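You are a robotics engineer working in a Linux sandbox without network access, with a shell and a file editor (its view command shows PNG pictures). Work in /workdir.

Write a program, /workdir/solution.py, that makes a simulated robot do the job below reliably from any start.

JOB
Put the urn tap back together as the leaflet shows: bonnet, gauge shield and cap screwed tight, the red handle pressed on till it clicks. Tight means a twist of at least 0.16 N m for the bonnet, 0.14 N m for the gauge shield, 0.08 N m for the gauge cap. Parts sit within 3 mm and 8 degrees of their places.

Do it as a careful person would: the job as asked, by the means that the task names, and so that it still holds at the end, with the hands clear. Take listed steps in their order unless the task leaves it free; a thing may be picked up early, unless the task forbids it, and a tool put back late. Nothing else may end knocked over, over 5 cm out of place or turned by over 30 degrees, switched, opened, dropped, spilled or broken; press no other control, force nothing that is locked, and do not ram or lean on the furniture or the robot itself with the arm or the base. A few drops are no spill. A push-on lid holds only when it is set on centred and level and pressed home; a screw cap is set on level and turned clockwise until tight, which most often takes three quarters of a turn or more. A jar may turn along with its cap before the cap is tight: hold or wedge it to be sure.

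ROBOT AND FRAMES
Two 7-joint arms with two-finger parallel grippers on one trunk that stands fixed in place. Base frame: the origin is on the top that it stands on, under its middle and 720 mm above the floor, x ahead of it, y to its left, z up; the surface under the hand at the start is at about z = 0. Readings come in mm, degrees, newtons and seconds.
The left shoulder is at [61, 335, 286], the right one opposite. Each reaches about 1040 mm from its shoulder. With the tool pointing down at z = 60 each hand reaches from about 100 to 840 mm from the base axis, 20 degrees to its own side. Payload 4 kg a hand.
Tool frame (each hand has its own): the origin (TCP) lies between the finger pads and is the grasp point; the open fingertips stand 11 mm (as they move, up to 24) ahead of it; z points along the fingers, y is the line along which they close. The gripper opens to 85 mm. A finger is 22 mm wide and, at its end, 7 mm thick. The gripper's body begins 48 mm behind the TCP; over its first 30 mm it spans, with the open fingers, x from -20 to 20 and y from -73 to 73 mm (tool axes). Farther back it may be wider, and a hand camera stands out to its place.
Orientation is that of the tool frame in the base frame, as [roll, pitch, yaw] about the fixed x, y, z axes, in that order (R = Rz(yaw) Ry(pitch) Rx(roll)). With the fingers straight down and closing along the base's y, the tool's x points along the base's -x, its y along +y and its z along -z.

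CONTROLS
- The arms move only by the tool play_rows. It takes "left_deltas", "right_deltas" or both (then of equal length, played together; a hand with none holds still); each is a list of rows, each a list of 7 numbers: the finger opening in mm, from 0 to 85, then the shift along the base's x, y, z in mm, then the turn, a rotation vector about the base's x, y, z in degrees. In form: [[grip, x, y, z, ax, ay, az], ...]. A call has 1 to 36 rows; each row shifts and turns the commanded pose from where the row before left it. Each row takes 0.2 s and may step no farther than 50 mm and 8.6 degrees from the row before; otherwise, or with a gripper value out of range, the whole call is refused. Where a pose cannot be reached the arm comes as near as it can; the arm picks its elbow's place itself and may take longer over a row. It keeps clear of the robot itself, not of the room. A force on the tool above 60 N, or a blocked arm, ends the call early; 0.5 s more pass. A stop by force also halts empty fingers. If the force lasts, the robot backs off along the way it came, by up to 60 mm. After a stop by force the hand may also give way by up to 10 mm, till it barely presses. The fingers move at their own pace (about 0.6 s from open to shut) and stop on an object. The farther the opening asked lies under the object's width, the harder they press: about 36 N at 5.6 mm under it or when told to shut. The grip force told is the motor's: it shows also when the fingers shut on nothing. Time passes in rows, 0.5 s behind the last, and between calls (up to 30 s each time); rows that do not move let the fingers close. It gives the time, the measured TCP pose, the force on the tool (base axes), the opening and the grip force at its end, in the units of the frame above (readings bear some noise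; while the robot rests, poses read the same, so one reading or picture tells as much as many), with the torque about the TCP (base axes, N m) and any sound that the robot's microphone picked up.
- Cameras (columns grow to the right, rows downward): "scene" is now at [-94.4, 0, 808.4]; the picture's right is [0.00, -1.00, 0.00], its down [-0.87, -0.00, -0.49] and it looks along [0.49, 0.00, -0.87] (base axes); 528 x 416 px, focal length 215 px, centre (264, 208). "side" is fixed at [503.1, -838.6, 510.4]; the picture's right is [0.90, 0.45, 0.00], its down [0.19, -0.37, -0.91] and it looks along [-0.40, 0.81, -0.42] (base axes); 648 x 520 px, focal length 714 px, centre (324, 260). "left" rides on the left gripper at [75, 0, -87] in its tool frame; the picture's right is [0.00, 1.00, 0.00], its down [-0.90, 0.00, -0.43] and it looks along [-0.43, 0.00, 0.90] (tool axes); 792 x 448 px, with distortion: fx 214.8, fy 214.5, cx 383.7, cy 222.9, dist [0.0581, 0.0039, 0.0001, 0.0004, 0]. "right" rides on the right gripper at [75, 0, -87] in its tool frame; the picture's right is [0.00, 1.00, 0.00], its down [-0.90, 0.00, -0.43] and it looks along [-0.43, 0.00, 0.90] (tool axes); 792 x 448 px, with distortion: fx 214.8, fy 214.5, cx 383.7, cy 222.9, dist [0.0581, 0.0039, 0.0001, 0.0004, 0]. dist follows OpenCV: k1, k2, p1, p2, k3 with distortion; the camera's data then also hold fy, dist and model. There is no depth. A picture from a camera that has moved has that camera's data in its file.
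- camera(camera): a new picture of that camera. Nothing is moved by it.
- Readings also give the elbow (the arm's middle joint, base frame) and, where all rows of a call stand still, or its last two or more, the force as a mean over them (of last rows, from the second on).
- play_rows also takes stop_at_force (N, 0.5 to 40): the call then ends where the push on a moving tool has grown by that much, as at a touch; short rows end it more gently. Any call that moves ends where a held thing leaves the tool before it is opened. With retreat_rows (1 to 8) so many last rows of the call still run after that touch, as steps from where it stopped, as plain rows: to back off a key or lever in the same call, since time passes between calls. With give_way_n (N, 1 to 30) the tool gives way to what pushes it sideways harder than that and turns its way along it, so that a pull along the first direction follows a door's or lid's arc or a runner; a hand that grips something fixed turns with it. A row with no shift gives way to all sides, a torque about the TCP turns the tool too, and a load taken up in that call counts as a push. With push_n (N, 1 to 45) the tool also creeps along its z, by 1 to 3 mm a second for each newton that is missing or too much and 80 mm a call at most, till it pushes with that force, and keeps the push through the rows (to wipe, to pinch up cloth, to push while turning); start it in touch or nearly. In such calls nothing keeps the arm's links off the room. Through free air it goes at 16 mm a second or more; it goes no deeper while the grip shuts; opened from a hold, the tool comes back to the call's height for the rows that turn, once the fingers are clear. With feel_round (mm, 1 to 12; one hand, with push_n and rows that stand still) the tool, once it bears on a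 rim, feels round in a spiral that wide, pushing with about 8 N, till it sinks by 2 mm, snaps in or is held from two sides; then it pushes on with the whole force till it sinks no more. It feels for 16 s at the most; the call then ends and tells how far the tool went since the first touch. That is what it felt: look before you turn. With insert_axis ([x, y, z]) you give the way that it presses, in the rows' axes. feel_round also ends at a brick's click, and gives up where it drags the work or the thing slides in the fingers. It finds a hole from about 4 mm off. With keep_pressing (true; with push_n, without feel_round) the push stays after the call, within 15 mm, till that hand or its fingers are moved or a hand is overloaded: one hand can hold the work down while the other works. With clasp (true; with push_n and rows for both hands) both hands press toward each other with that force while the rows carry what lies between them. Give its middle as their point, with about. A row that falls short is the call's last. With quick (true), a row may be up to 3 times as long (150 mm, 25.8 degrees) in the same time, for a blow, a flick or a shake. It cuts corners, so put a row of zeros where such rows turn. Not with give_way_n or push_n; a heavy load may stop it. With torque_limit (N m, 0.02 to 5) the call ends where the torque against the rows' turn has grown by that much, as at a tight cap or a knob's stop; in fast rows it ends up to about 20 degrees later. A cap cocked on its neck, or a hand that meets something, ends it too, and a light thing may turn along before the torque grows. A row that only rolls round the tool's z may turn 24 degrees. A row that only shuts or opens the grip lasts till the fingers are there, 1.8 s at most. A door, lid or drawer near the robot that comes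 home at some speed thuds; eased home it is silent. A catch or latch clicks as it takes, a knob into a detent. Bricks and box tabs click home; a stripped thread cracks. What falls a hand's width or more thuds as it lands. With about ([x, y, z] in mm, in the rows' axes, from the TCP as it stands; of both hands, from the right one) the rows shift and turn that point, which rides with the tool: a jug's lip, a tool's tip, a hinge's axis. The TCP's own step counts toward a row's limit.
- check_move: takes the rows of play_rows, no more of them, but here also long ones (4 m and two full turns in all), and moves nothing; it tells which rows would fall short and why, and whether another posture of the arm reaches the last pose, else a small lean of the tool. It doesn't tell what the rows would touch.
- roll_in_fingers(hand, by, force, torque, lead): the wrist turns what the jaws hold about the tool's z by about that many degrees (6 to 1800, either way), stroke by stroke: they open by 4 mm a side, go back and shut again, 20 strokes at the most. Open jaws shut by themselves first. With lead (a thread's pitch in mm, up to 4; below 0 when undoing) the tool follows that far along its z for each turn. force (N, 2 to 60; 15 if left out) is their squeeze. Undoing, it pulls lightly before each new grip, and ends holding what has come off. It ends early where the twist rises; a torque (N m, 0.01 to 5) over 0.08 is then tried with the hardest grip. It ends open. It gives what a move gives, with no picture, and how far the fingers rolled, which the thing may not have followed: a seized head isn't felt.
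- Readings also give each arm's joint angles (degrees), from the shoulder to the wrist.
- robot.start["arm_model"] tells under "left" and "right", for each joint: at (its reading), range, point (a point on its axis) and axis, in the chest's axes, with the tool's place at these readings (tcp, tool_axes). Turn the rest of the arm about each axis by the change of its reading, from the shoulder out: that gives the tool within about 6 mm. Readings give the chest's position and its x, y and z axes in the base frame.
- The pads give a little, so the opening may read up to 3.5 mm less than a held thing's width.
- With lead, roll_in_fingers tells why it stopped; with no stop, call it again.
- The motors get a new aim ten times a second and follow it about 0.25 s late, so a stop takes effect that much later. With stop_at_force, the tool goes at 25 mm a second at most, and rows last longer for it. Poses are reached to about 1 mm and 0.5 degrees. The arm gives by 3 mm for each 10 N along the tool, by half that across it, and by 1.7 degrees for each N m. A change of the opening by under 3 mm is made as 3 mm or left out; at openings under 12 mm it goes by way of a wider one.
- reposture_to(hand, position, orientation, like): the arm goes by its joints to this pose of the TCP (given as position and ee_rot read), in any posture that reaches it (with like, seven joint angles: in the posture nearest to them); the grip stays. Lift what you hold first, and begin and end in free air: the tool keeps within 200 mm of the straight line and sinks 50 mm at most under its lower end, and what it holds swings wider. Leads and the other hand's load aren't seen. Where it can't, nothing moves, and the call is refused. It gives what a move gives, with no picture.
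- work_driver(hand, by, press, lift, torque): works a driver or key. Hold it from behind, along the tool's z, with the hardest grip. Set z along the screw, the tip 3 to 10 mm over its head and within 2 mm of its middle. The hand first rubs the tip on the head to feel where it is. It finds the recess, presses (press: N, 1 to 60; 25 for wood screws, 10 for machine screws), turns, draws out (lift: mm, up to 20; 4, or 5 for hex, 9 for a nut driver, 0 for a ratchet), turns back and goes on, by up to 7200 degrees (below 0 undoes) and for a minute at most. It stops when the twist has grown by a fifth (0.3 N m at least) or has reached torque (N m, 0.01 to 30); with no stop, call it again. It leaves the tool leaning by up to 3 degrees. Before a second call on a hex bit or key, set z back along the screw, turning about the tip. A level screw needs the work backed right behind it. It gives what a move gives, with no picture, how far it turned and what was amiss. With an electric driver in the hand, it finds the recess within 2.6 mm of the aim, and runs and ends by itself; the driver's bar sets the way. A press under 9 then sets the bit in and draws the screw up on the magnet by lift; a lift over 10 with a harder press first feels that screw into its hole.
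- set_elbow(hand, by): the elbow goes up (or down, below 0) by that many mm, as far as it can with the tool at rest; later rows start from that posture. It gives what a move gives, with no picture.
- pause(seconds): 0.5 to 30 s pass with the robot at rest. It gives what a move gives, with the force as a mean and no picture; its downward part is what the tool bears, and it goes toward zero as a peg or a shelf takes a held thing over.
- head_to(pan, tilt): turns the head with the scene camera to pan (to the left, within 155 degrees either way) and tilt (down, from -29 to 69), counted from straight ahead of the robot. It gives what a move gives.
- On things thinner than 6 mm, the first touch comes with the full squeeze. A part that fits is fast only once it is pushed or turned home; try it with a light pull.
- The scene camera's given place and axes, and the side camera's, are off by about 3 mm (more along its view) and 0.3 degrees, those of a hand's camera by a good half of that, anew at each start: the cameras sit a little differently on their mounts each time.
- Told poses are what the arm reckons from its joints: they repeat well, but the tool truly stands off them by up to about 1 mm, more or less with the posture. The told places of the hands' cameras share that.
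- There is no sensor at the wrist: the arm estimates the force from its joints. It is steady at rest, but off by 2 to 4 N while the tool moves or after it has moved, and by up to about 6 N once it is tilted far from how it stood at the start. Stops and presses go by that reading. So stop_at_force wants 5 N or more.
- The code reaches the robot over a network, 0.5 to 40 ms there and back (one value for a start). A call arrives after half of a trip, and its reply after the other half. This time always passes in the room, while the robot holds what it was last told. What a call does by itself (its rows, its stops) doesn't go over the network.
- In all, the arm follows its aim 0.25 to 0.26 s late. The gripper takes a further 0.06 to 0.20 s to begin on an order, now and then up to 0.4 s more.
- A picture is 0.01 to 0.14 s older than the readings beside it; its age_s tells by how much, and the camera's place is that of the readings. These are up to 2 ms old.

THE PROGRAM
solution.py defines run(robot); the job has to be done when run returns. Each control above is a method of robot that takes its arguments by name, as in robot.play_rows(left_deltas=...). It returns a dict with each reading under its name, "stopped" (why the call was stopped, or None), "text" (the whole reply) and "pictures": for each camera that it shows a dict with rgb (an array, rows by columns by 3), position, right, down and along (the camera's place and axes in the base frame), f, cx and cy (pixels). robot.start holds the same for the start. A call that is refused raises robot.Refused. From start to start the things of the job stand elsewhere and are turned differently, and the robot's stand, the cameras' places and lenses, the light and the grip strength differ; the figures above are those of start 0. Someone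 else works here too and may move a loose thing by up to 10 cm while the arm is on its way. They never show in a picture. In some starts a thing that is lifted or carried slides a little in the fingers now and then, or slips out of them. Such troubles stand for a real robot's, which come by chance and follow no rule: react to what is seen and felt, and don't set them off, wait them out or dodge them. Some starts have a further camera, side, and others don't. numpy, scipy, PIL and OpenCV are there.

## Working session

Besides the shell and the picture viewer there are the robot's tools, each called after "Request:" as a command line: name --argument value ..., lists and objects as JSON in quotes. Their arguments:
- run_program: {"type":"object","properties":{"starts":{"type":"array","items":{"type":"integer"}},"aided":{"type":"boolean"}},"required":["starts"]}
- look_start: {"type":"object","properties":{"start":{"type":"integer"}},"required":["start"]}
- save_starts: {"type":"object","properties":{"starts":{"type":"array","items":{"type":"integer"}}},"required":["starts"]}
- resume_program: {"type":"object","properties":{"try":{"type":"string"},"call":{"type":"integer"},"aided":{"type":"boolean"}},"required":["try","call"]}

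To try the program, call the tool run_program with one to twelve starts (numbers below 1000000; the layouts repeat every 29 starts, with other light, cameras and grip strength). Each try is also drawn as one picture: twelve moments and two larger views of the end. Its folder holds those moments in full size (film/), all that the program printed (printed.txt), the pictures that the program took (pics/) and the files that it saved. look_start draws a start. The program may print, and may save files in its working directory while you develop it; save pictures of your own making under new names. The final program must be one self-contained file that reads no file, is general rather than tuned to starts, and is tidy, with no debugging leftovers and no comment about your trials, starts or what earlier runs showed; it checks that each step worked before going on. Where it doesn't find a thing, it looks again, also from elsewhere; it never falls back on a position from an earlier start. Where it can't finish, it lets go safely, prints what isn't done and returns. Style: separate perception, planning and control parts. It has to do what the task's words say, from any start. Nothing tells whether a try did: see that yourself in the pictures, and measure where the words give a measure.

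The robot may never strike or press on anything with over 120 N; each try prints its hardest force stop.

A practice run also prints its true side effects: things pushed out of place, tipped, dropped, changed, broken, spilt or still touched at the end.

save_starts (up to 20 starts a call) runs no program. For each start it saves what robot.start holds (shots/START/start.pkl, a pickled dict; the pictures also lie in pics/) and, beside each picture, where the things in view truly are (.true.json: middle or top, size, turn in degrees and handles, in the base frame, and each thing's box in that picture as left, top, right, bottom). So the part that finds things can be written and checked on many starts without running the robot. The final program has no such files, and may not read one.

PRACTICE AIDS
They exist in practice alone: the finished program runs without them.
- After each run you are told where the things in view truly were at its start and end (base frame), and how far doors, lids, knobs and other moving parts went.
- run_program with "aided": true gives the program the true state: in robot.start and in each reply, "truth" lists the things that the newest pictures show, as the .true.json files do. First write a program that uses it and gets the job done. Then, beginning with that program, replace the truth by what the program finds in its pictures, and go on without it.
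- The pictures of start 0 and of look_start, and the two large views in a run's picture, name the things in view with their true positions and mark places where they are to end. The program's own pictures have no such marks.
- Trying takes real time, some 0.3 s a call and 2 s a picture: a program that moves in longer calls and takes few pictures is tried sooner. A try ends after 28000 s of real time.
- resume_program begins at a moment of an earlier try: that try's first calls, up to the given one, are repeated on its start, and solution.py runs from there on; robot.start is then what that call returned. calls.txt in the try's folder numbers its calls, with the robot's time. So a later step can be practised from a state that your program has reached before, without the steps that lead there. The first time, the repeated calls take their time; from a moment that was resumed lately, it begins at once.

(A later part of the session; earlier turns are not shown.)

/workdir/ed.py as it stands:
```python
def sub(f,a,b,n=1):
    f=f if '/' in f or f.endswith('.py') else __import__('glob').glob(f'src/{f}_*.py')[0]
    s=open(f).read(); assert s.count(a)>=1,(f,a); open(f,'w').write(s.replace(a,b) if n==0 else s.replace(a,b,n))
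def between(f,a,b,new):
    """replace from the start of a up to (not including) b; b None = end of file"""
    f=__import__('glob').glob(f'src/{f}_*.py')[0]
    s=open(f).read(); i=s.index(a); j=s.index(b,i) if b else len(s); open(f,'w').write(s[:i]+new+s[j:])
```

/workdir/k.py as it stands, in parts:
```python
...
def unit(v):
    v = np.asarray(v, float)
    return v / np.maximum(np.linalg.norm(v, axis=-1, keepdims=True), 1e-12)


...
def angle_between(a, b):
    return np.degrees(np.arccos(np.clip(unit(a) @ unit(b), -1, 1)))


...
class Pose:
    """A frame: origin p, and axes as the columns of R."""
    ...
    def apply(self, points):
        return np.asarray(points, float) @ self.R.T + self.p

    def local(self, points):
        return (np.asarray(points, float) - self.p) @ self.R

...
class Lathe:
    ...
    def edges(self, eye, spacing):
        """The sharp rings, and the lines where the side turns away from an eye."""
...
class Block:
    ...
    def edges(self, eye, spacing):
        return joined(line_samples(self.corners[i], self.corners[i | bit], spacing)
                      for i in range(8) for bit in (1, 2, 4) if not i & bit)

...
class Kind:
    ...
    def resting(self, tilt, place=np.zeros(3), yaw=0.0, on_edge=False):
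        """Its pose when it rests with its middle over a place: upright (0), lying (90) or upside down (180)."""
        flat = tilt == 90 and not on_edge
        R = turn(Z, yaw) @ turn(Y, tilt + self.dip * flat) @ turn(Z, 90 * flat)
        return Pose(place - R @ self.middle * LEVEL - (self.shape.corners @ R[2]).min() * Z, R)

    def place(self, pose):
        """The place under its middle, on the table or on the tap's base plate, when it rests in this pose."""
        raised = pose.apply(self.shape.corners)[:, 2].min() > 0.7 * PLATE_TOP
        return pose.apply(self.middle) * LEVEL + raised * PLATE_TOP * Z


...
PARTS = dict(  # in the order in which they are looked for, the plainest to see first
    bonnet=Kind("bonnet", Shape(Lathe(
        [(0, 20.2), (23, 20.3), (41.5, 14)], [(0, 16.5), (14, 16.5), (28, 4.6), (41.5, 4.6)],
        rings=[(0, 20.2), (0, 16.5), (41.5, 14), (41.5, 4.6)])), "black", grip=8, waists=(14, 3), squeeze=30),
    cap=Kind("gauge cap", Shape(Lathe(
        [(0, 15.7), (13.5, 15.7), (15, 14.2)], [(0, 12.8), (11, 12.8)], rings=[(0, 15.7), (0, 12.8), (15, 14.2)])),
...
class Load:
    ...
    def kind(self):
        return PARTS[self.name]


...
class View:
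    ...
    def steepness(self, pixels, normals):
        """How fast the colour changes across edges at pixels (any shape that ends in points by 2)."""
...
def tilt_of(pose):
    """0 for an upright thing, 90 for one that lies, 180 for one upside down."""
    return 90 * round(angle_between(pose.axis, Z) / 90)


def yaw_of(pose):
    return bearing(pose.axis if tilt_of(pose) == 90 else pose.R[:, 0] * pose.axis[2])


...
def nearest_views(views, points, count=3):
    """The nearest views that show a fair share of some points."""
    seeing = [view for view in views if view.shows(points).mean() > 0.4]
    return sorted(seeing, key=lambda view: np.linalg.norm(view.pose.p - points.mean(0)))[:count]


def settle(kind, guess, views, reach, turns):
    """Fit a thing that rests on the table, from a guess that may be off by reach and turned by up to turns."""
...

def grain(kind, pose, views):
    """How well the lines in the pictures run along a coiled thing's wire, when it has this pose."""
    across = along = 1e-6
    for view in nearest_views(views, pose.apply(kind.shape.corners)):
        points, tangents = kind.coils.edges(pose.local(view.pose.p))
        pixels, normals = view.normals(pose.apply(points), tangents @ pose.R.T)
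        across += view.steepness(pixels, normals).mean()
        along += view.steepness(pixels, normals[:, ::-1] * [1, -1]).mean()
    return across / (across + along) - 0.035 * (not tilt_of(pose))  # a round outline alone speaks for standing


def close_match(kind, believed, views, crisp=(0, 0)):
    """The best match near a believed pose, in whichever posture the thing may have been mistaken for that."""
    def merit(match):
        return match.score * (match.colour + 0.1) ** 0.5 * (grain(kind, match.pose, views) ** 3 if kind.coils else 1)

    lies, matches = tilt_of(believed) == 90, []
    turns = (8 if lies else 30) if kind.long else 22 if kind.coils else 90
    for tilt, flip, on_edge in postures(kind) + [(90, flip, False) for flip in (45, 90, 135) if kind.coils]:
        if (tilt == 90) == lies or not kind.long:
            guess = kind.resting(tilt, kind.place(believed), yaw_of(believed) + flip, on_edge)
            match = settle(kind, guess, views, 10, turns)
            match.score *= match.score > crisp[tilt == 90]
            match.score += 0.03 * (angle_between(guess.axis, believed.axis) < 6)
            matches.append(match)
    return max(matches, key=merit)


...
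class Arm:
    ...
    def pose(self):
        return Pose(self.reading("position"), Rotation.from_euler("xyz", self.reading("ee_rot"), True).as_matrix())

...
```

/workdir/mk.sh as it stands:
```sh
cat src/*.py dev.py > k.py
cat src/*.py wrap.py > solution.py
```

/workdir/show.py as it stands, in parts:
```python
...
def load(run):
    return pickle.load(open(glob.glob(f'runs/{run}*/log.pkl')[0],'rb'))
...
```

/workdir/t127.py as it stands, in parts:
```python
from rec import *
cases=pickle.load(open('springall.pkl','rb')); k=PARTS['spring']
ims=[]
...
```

View /workdir/v/a.png

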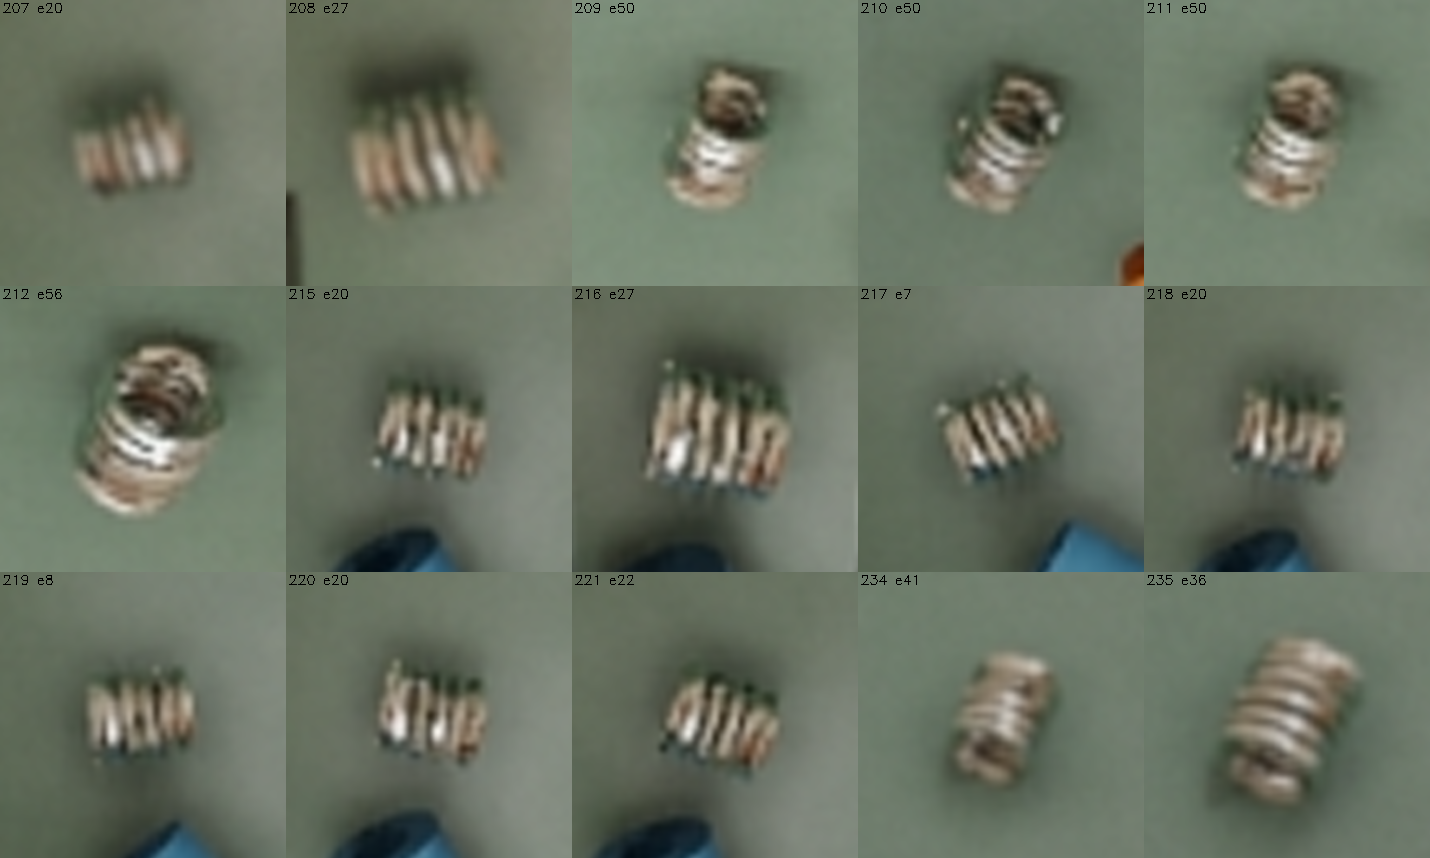

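```bash
cd /workdir && cat > t128.py <<'E'
from rec import *
import os
cases=pickle.load(open('springall.pkl','rb')); k=PARTS['spring']
old=np.load('sp.npy'); hard={int(r[0]) for r in old if r[1] or r[12]<0.9}|{j for j,c in enumerate(cases) if c['id'].startswith('058')}
lying={j for j in hard if 58<=j<80 or 88<=j<97 or j>204 and cases[j]['truth']['tilt']==90}
def tyaw(j): return (cases[j]['truth']['yaw']-90)%180 if j>204 else 138 if j<60 else 15 if j<62 else 134 if j<68 else 42 if j<80 else 149
if not os.path.exists('spfits.pkl'):
    F={}
    for j in sorted(hard):
        c=cases[j]; b=Pose(*c['b'])
        for tag,V in (('all',c['views']),('one',c['views'][-1:])):
            if tag=='one' and len(c['views'])==1: continue
            F[j,tag]=[settle(k,k.resting(0,k.place(b),0),V,10,90)]+[settle(k,k.resting(90,k.place(b),yaw_of(b)+y),V,10,22) for y in (0,45,90,135)]
        for v in c['views']: v.cache={}
    pickle.dump(F,open('spfits.pkl','wb'))
F=pickle.load(open('spfits.pkl','rb'))
def raw(pose,views):
    out=[]
    for view in nearest_views(views, pose.apply(k.shape.corners)):
        eye=pose.local(view.pose.p)
        points, tangents = k.coils.edges(eye)
        pixels, normals = view.normals(pose.apply(points), tangents @ pose.R.T)
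        out.append(np.column_stack([view.steepness(pixels, normals),view.steepness(pixels, normals[:, ::-1] * [1, -1]),1-(tangents@unit(eye))**2,points[:,2]]))
    return np.vstack(out)
G={}
for (j,tag),s in F.items():
    V=cases[j]['views'] if tag=='all' else cases[j]['views'][-1:]
    G[j,tag]=[(m.score,m.colour,yaw_of(m.pose),raw(m.pose,V)) for m in s],j in lying,tyaw(j),angle_between(V[-1].pose.p-s[0].pose.p,Z)
    for v in V: v.cache={}
pickle.dump(G,open('spraw.pkl','wb'))
E
python t128.py; cat > t129.py <<'E'
import pickle,numpy as np,itertools
G=pickle.load(open('spraw.pkl','rb'))
res=[]
for pw,mode,inner,ex,hc,cp in itertools.product((0,2,4,8),('sum','sqrt','sq'),(0,1),(1,2,3,5),(0,.035,.07,.1),(0.5,1)):
    bad=[];by=[]
    for key,(s,ly,ty,el) in G.items():
        me=[]
        for i,(sc,co,yaw,r) in enumerate(s):
            w=r[:,2]**pw*((r[:,3]>0.5)&(r[:,3]<15.5) if inner and i else 1)+1e-9
            a,b=r[:,0],r[:,1]
            if mode=='sqrt': a,b=a**.5,b**.5
            if mode=='sq': a,b=a*a,b*b
            g=(w@a)/(w@(a+b))-hc*(i==0)
            me.append(sc*(co+.1)**cp*g**ex)
        i=np.argmax(me)
        if bool(i)!=ly: bad.append((key[0],key[1][0],int(el),int(ly)))
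        elif ly and abs((s[i][2]-ty+90)%180-90)>14: by.append(key[0])
    res.append((len(bad)+len(by)*.5,len(bad),len(by),(pw,mode,inner,ex,hc,cp),bad))
print(len(G))
for r in sorted(res)[:14]: print(r)
print([r for r in res if r[3]==(0,'sum',0,3,.035,.5)])
E
time python t129.py
```

```text
155
(10.0, 9, 2, (2, 'sq', 0, 2, 0.07, 1), [(94, 'o', 56, 1), (165, 'o', 67, 0), (166, 'a', 67, 0), (178, 'a', 35, 0), (179, 'a', 10, 0), (182, 'a', 9, 0), (207, 'a', 19, 1), (219, 'a', 5, 1), (219, 'o', 6, 1)])
(10.5, 9, 3, (4, 'sq', 0, 2, 0.07, 0.5), [(94, 'o', 56, 1), (135, 'a', 30, 0), (165, 'o', 67, 0), (166, 'a', 67, 0), (178, 'a', 35, 0), (179, 'a', 10, 0), (182, 'a', 9, 0), (207, 'a', 19, 1), (219, 'o', 6, 1)])
(10.5, 10, 1, (4, 'sq', 0, 2, 0.07, 1), [(94, 'o', 56, 1), (135, 'a', 30, 0), (165, 'o', 67, 0), (166, 'a', 67, 0), (178, 'a', 35, 0), (179, 'a', 10, 0), (182, 'a', 9, 0), (207, 'a', 19, 1), (219, 'a', 5, 1), (219, 'o', 6, 1)])
(10.5, 10, 1, (4, 'sq', 0, 2, 0.1, 1), [(135, 'a', 30, 0), (165, 'o', 67, 0), (166, 'a', 67, 0), (166, 'o', 66, 0), (178, 'a', 35, 0), (179, 'a', 10, 0), (182, 'a', 9, 0), (207, 'a', 19, 1), (219, 'a', 5, 1), (219, 'o', 6, 1)])
(11.0, 9, 4, (2, 'sq', 0, 3, 0.07, 1), [(94, 'o', 56, 1), (165, 'o', 67, 0), (166, 'a', 67, 0), (178, 'a', 35, 0), (179, 'a', 10, 0), (182, 'a', 9, 0), (207, 'a', 19, 1), (219, 'a', 5, 1), (219, 'o', 6, 1)])
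(11.0, 9, 4, (8, 'sq', 0, 2, 0.07, 0.5), [(94, 'o', 56, 1), (135, 'a', 30, 0), (165, 'o', 67, 0), (166, 'a', 67, 0), (178, 'a', 35, 0), (179, 'a', 10, 0), (182, 'a', 9, 0), (207, 'a', 19, 1), (219, 'o', 6, 1)])
(11.0, 10, 2, (2, 'sq', 0, 2, 0.07, 0.5), [(94, 'o', 56, 1), (165, 'o', 67, 0), (166, 'a', 67, 0), (166, 'o', 66, 0), (178, 'a', 35, 0), (179, 'a', 10, 0), (182, 'a', 9, 0), (207, 'a', 19, 1), (219, 'a', 5, 1), (219, 'o', 6, 1)])
(11.0, 10, 2, (2, 'sq', 0, 2, 0.1, 0.5), [(94, 'o', 56, 1), (135, 'a', 30, 0), (165, 'o', 67, 0), (166, 'a', 67, 0), (166, 'o', 66, 0), (178, 'a', 35, 0), (179, 'a', 10, 0), (182, 'a', 9, 0), (207, 'a', 19, 1), (219, 'o', 6, 1)])
(11.0, 10, 2, (8, 'sq', 0, 2, 0.1, 1), [(135, 'a', 30, 0), (165, 'o', 67, 0), (166, 'a', 67, 0), (166, 'o', 66, 0), (178, 'a', 35, 0), (179, 'a', 10, 0), (182, 'a', 9, 0), (207, 'a', 19, 1), (219, 'a', 5, 1), (219, 'o', 6, 1)])
(11.5, 10, 3, (4, 'sq', 0, 2, 0.1, 0.5), [(94, 'o', 56, 1), (135, 'a', 30, 0), (165, 'o', 67, 0), (166, 'a', 67, 0), (166, 'o', 66, 0), (178, 'a', 35, 0), (179, 'a', 10, 0), (182, 'a', 9, 0), (207, 'a', 19, 1), (219, 'o', 6, 1)])
(11.5, 11, 1, (2, 'sq', 0, 1, 0.07, 0.5), [(67, 'o', 24, 1), (94, 'o', 56, 1), (135, 'a', 30, 0), (165, 'o', 67, 0), (166, 'a', 67, 0), (166, 'o', 66, 0), (178, 'a', 35, 0), (179, 'a', 10, 0), (182, 'a', 9, 0), (219, 'a', 5, 1), (219, 'o', 6, 1)])
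(11.5, 11, 1, (2, 'sq', 0, 1, 0.1, 0.5), [(67, 'o', 24, 1), (135, 'a', 30, 0), (165, 'o', 67, 0), (166, 'a', 67, 0), (166, 'o', 66, 0), (167, 'o', 56, 0), (178, 'a', 35, 0), (179, 'a', 10, 0), (182, 'a', 9, 0), (219, 'a', 5, 1), (219, 'o', 6, 1)])
(11.5, 11, 1, (4, 'sq', 0, 1, 0.035, 0.5), [(67, 'o', 24, 1), (94, 'o', 56, 1), (135, 'a', 30, 0), (165, 'o', 67, 0), (166, 'a', 67, 0), (178, 'a', 35, 0), (179, 'a', 10, 0), (182, 'a', 9, 0), (207, 'a', 19, 1), (219, 'a', 5, 1), (219, 'o', 6, 1)])
(11.5, 11, 1, (4, 'sq', 0, 1, 0.07, 0.5), [(67, 'o', 24, 1), (94, 'o', 56, 1), (135, 'a', 30, 0), (165, 'o', 67, 0), (166, 'a', 67, 0), (178, 'a', 35, 0), (179, 'a', 10, 0), (182, 'a', 9, 0), (207, 'a', 19, 1), (219, 'a', 5, 1), (219, 'o', 6, 1)])
[(16.0, 14, 4, (0, 'sum', 0, 3, 0.035, 0.5), [(65, 'o', 23, 1), (67, 'o', 24, 1), (88, 'a', 0, 1), (93, 'a', 19, 1), (94, 'o', 56, 1), (165, 'o', 67, 0), (166, 'a', 67, 0), (166, 'o', 66, 0), (207, 'a', 19, 1), (217, 'o', 5, 1), (218, 'a', 20, 1), (219, 'a', 5, 1), (219, 'o', 6, 1), (220, 'a', 19, 1)])]
real	0m10.332s
user	0m10.163s
sys	0m0.041s
```

```bash
cd /workdir && sed -i 's/,points\[:,2\]\]))/,0*points[:,2]+abs(unit(eye)[2])]))/' t128.py && python t128.py && cat > t129.py <<'E'
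import pickle,numpy as np,itertools
G=pickle.load(open('spraw.pkl','rb'))
res=[]
for pw,mode,p,ex,hc,cp in itertools.product((0,2,4),('sum','sq'),(2,4,8),(1,2,3),(.1,.15,.2,.25,.3),(0.5,1)):
    bad=[];by=[];soft=0
    for key,(s,ly,ty,el) in G.items():
        me=[]
        for i,(sc,co,yaw,r) in enumerate(s):
            w=r[:,2]**pw
            a,b=r[:,0],r[:,1]
            if mode=='sq': a,b=a*a,b*b
            g=(w@a)/(w@(a+b))-hc*np.mean(r[:,3]**p)*(i==0)
            me.append(sc*(co+.1)**cp*max(g,.01)**ex)
        i=np.argmax(me); m=np.log(me[0]/max(me[1:]))*(-1 if ly else 1); soft+=1/(1+np.exp(m*20/(1+ex/2)))
        if bool(i)!=ly: bad.append((key[0],key[1][0],int(el),int(ly)))
        elif ly and abs((s[i][2]-ty+90)%180-90)>14: by.append(key[0])
    res.append((round(soft+len(by)*.5,1),len(bad),len(by),(pw,mode,p,ex,hc,cp),bad))
for r in sorted(res)[:12]: print(r)
E
time python t129.py
```

```text
(np.float64(10.4), 9, 0, (2, 'sq', 8, 1, 0.3, 1), [(67, 'o', 24, 1), (94, 'o', 56, 1), (135, 'a', 30, 0), (165, 'o', 67, 0), (166, 'a', 67, 0), (178, 'a', 35, 0), (179, 'a', 10, 0), (182, 'a', 9, 0), (219, 'o', 6, 1)])
(np.float64(11.1), 9, 0, (2, 'sq', 8, 1, 0.25, 1), [(67, 'o', 24, 1), (94, 'o', 56, 1), (135, 'a', 30, 0), (165, 'o', 67, 0), (166, 'a', 67, 0), (178, 'a', 35, 0), (179, 'a', 10, 0), (182, 'a', 9, 0), (219, 'o', 6, 1)])
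(np.float64(11.6), 8, 1, (2, 'sq', 4, 1, 0.25, 1), [(94, 'o', 56, 1), (135, 'a', 30, 0), (165, 'o', 67, 0), (166, 'a', 67, 0), (178, 'a', 35, 0), (179, 'a', 10, 0), (182, 'a', 9, 0), (219, 'o', 6, 1)])
(np.float64(11.7), 9, 0, (2, 'sq', 4, 1, 0.2, 1), [(67, 'o', 24, 1), (94, 'o', 56, 1), (135, 'a', 30, 0), (165, 'o', 67, 0), (166, 'a', 67, 0), (178, 'a', 35, 0), (179, 'a', 10, 0), (182, 'a', 9, 0), (219, 'o', 6, 1)])
(np.float64(11.8), 9, 1, (2, 'sq', 8, 1, 0.25, 0.5), [(67, 'o', 24, 1), (94, 'o', 56, 1), (135, 'a', 30, 0), (165, 'o', 67, 0), (166, 'a', 67, 0), (178, 'a', 35, 0), (179, 'a', 10, 0), (182, 'a', 9, 0), (219, 'o', 6, 1)])
(np.float64(11.9), 5, 6, (0, 'sum', 8, 2, 0.3, 1), [(94, 'o', 56, 1), (165, 'o', 67, 0), (166, 'a', 67, 0), (178, 'a', 35, 0), (219, 'o', 6, 1)])
(np.float64(11.9), 7, 2, (2, 'sq', 4, 1, 0.3, 1), [(94, 'o', 56, 1), (135, 'a', 30, 0), (165, 'o', 67, 0), (166, 'a', 67, 0), (178, 'a', 35, 0), (179, 'a', 10, 0), (182, 'a', 9, 0)])
(np.float64(11.9), 8, 2, (2, 'sq', 8, 1, 0.3, 0.5), [(94, 'o', 56, 1), (135, 'a', 30, 0), (165, 'o', 67, 0), (166, 'a', 67, 0), (178, 'a', 35, 0), (179, 'a', 10, 0), (182, 'a', 9, 0), (219, 'o', 6, 1)])
(np.float64(12.0), 4, 6, (0, 'sq', 8, 2, 0.3, 1), [(94, 'o', 56, 1), (165, 'o', 67, 0), (178, 'a', 35, 0), (219, 'o', 6, 1)])
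(np.float64(12.0), 9, 0, (2, 'sq', 2, 1, 0.2, 1), [(67, 'o', 24, 1), (135, 'a', 30, 0), (165, 'o', 67, 0), (166, 'a', 67, 0), (167, 'o', 56, 0), (178, 'a', 35, 0), (179, 'a', 10, 0), (182, 'a', 9, 0), (219, 'o', 6, 1)])
(np.float64(12.0), 11, 0, (2, 'sq', 8, 1, 0.2, 1), [(65, 'o', 23, 1), (67, 'o', 24, 1), (94, 'o', 56, 1), (135, 'a', 30, 0), (165, 'o', 67, 0), (166, 'a', 67, 0), (178, 'a', 35, 0), (179, 'a', 10, 0), (182, 'a', 9, 0), (219, 'a', 5, 1), (219, 'o', 6, 1)])
(np.float64(12.1), 4, 6, (0, 'sq', 8, 2, 0.25, 1), [(94, 'o', 56, 1), (165, 'o', 67, 0), (178, 'a', 35, 0), (219, 'o', 6, 1)])
real	0m7.754s
user	0m7.728s
sys	0m0.036s
```

```bash
cd /workdir && sed -i "s/itertools.product((0,2,4).*/itertools.product((0.5,1),('sq',),(8,),(1.5,2),(.25,.3),(0.5,1)):/; s/\[:12\]/[:16]/" t129.py && python t129.py | cut -c1-220
```

```text
(np.float64(10.5), 7, 2, (1, 'sq', 8, 1.5, 0.3, 1), [(94, 'o', 56, 1), (165, 'o', 67, 0), (166, 'a', 67, 0), (178, 'a', 35, 0), (179, 'a', 10, 0), (182, 'a', 9, 0), (219, 'o', 6, 1)])
(np.float64(10.7), 7, 2, (1, 'sq', 8, 1.5, 0.25, 1), [(94, 'o', 56, 1), (165, 'o', 67, 0), (166, 'a', 67, 0), (178, 'a', 35, 0), (179, 'a', 10, 0), (182, 'a', 9, 0), (219, 'o', 6, 1)])
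(np.float64(11.1), 6, 4, (0.5, 'sq', 8, 1.5, 0.3, 1), [(94, 'o', 56, 1), (165, 'o', 67, 0), (178, 'a', 35, 0), (179, 'a', 10, 0), (182, 'a', 9, 0), (219, 'o', 6, 1)])
(np.float64(11.3), 6, 4, (0.5, 'sq', 8, 1.5, 0.25, 1), [(94, 'o', 56, 1), (165, 'o', 67, 0), (178, 'a', 35, 0), (179, 'a', 10, 0), (182, 'a', 9, 0), (219, 'o', 6, 1)])
(np.float64(11.3), 8, 2, (1, 'sq', 8, 1.5, 0.3, 0.5), [(90, 'o', 56, 1), (94, 'o', 56, 1), (165, 'o', 67, 0), (166, 'a', 67, 0), (178, 'a', 35, 0), (179, 'a', 10, 0), (182, 'a', 9, 0), (219, 'o', 6, 1)])
(np.float64(11.4), 7, 2, (1, 'sq', 8, 1.5, 0.25, 0.5), [(90, 'o', 56, 1), (94, 'o', 56, 1), (165, 'o', 67, 0), (166, 'a', 67, 0), (178, 'a', 35, 0), (182, 'a', 9, 0), (219, 'o', 6, 1)])
(np.float64(11.5), 6, 3, (1, 'sq', 8, 2, 0.25, 1), [(94, 'o', 56, 1), (165, 'o', 67, 0), (178, 'a', 35, 0), (179, 'a', 10, 0), (182, 'a', 9, 0), (219, 'o', 6, 1)])
(np.float64(11.6), 6, 3, (1, 'sq', 8, 2, 0.3, 1), [(94, 'o', 56, 1), (165, 'o', 67, 0), (178, 'a', 35, 0), (179, 'a', 10, 0), (182, 'a', 9, 0), (219, 'o', 6, 1)])
(np.float64(11.9), 5, 5, (0.5, 'sq', 8, 2, 0.25, 1), [(94, 'o', 56, 1), (165, 'o', 67, 0), (178, 'a', 35, 0), (182, 'a', 9, 0), (219, 'o', 6, 1)])
(np.float64(11.9), 6, 5, (0.5, 'sq', 8, 2, 0.3, 1), [(94, 'o', 56, 1), (165, 'o', 67, 0), (178, 'a', 35, 0), (179, 'a', 10, 0), (182, 'a', 9, 0), (219, 'o', 6, 1)])
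(np.float64(12.1), 5, 5, (0.5, 'sq', 8, 1.5, 0.3, 0.5), [(94, 'o', 56, 1), (165, 'o', 67, 0), (178, 'a', 35, 0), (182, 'a', 9, 0), (219, 'o', 6, 1)])
(np.float64(12.3), 3, 5, (0.5, 'sq', 8, 1.5, 0.25, 0.5), [(94, 'o', 56, 1), (165, 'o', 67, 0), (219, 'o', 6, 1)])
(np.float64(12.4), 6, 3, (1, 'sq', 8, 2, 0.25, 0.5), [(90, 'o', 56, 1), (94, 'o', 56, 1), (165, 'o', 67, 0), (178, 'a', 35, 0), (182, 'a', 9, 0), (219, 'o', 6, 1)])
(np.float64(12.6), 4, 5, (0.5, 'sq', 8, 2, 0.25, 0.5), [(90, 'o', 56, 1), (94, 'o', 56, 1), (165, 'o', 67, 0), (219, 'o', 6, 1)])
(np.float64(13.0), 7, 4, (1, 'sq', 8, 2, 0.3, 0.5), [(90, 'o', 56, 1), (94, 'o', 56, 1), (165, 'o', 67, 0), (178, 'a', 35, 0), (179, 'a', 10, 0), (182, 'a', 9, 0), (224, 'a', 20, 0)])
(np.float64(13.1), 5, 6, (0.5, 'sq', 8, 2, 0.3, 0.5), [(90, 'o', 56, 1), (94, 'o', 56, 1), (165, 'o', 67, 0), (178, 'a', 35, 0), (182, 'a', 9, 0)])
```

```bash
cd /workdir && python - <<'E'
from ed import *
between('g','def grain','def close_match','''def grain(kind, pose, views):
    """How well the lines in the pictures run along a coiled thing's wire, when it has this pose."""
    with_wire, in_all, from_above = 0.0, 1e-6, []
    for view in nearest_views(views, pose.apply(kind.shape.corners)):
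        eye = pose.local(view.pose.p)
        points, tangents = kind.coils.edges(eye)
        pixels, normals = view.normals(pose.apply(points), tangents @ pose.R.T)
        lengths = np.linalg.norm(np.cross(tangents, unit(eye)), axis=1)
        along, against = (lengths @ view.steepness(pixels, ways) ** 2 for ways in (normals, normals[:, ::-1] * [1, -1]))
        with_wire, in_all = with_wire + along, in_all + along + against
        from_above.append(unit(eye)[2] ** 8 * (not tilt_of(pose)))  # then any round outline passes for the wire
    return max(with_wire / in_all - 0.25 * np.mean(from_above or 0), 0.01)


''')
sub('g','grain(kind, match.pose, views) ** 3','grain(kind, match.pose, views) ** 1.5')
E
sh mk.sh; cat > t130.py <<'E'
from rec import *
cases=pickle.load(open('springall.pkl','rb')); k=PARTS['spring']; G=pickle.load(open('spraw.pkl','rb'))
n=0
for j,c in enumerate(cases):
    if j in {30,42,43,155,144,145,150,151}: continue
    ly=(j,'all') in G and G[j,'all'][1]
    if (j,'all') not in G and j%3: continue
    m=close_match(k,Pose(*c['b']),c['views'],k.crisp); n+=1
    if (tilt_of(m.pose)==90)!=ly or not m.convincing or ly and abs((yaw_of(m.pose)-G[j,'all'][2]+90)%180-90)>14: print(j,ly,tilt_of(m.pose),yaw_of(m.pose)%180,G.get((j,'all'),[0,0,0])[2],m.score,m.colour)
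    for v in c['views']: v.cache={}
print(n)
E
time python t130.py; cp -r src src_bak_059
```

```text
93 True 90 62.94270874060818 149 0.5537443340658852 0.5193562794245214
215 True 90 88.83286749135922 3.0 0.6364802722150372 0.6238277919863598
216 True 90 159.69020046638565 3.0 0.5171894018286837 0.7349968620241756
220 True 90 88.41938051603856 3.0 0.4481129298514353 0.5987218129915512
137
real	1m18.878s
user	1m14.813s
sys	0m2.738s
```

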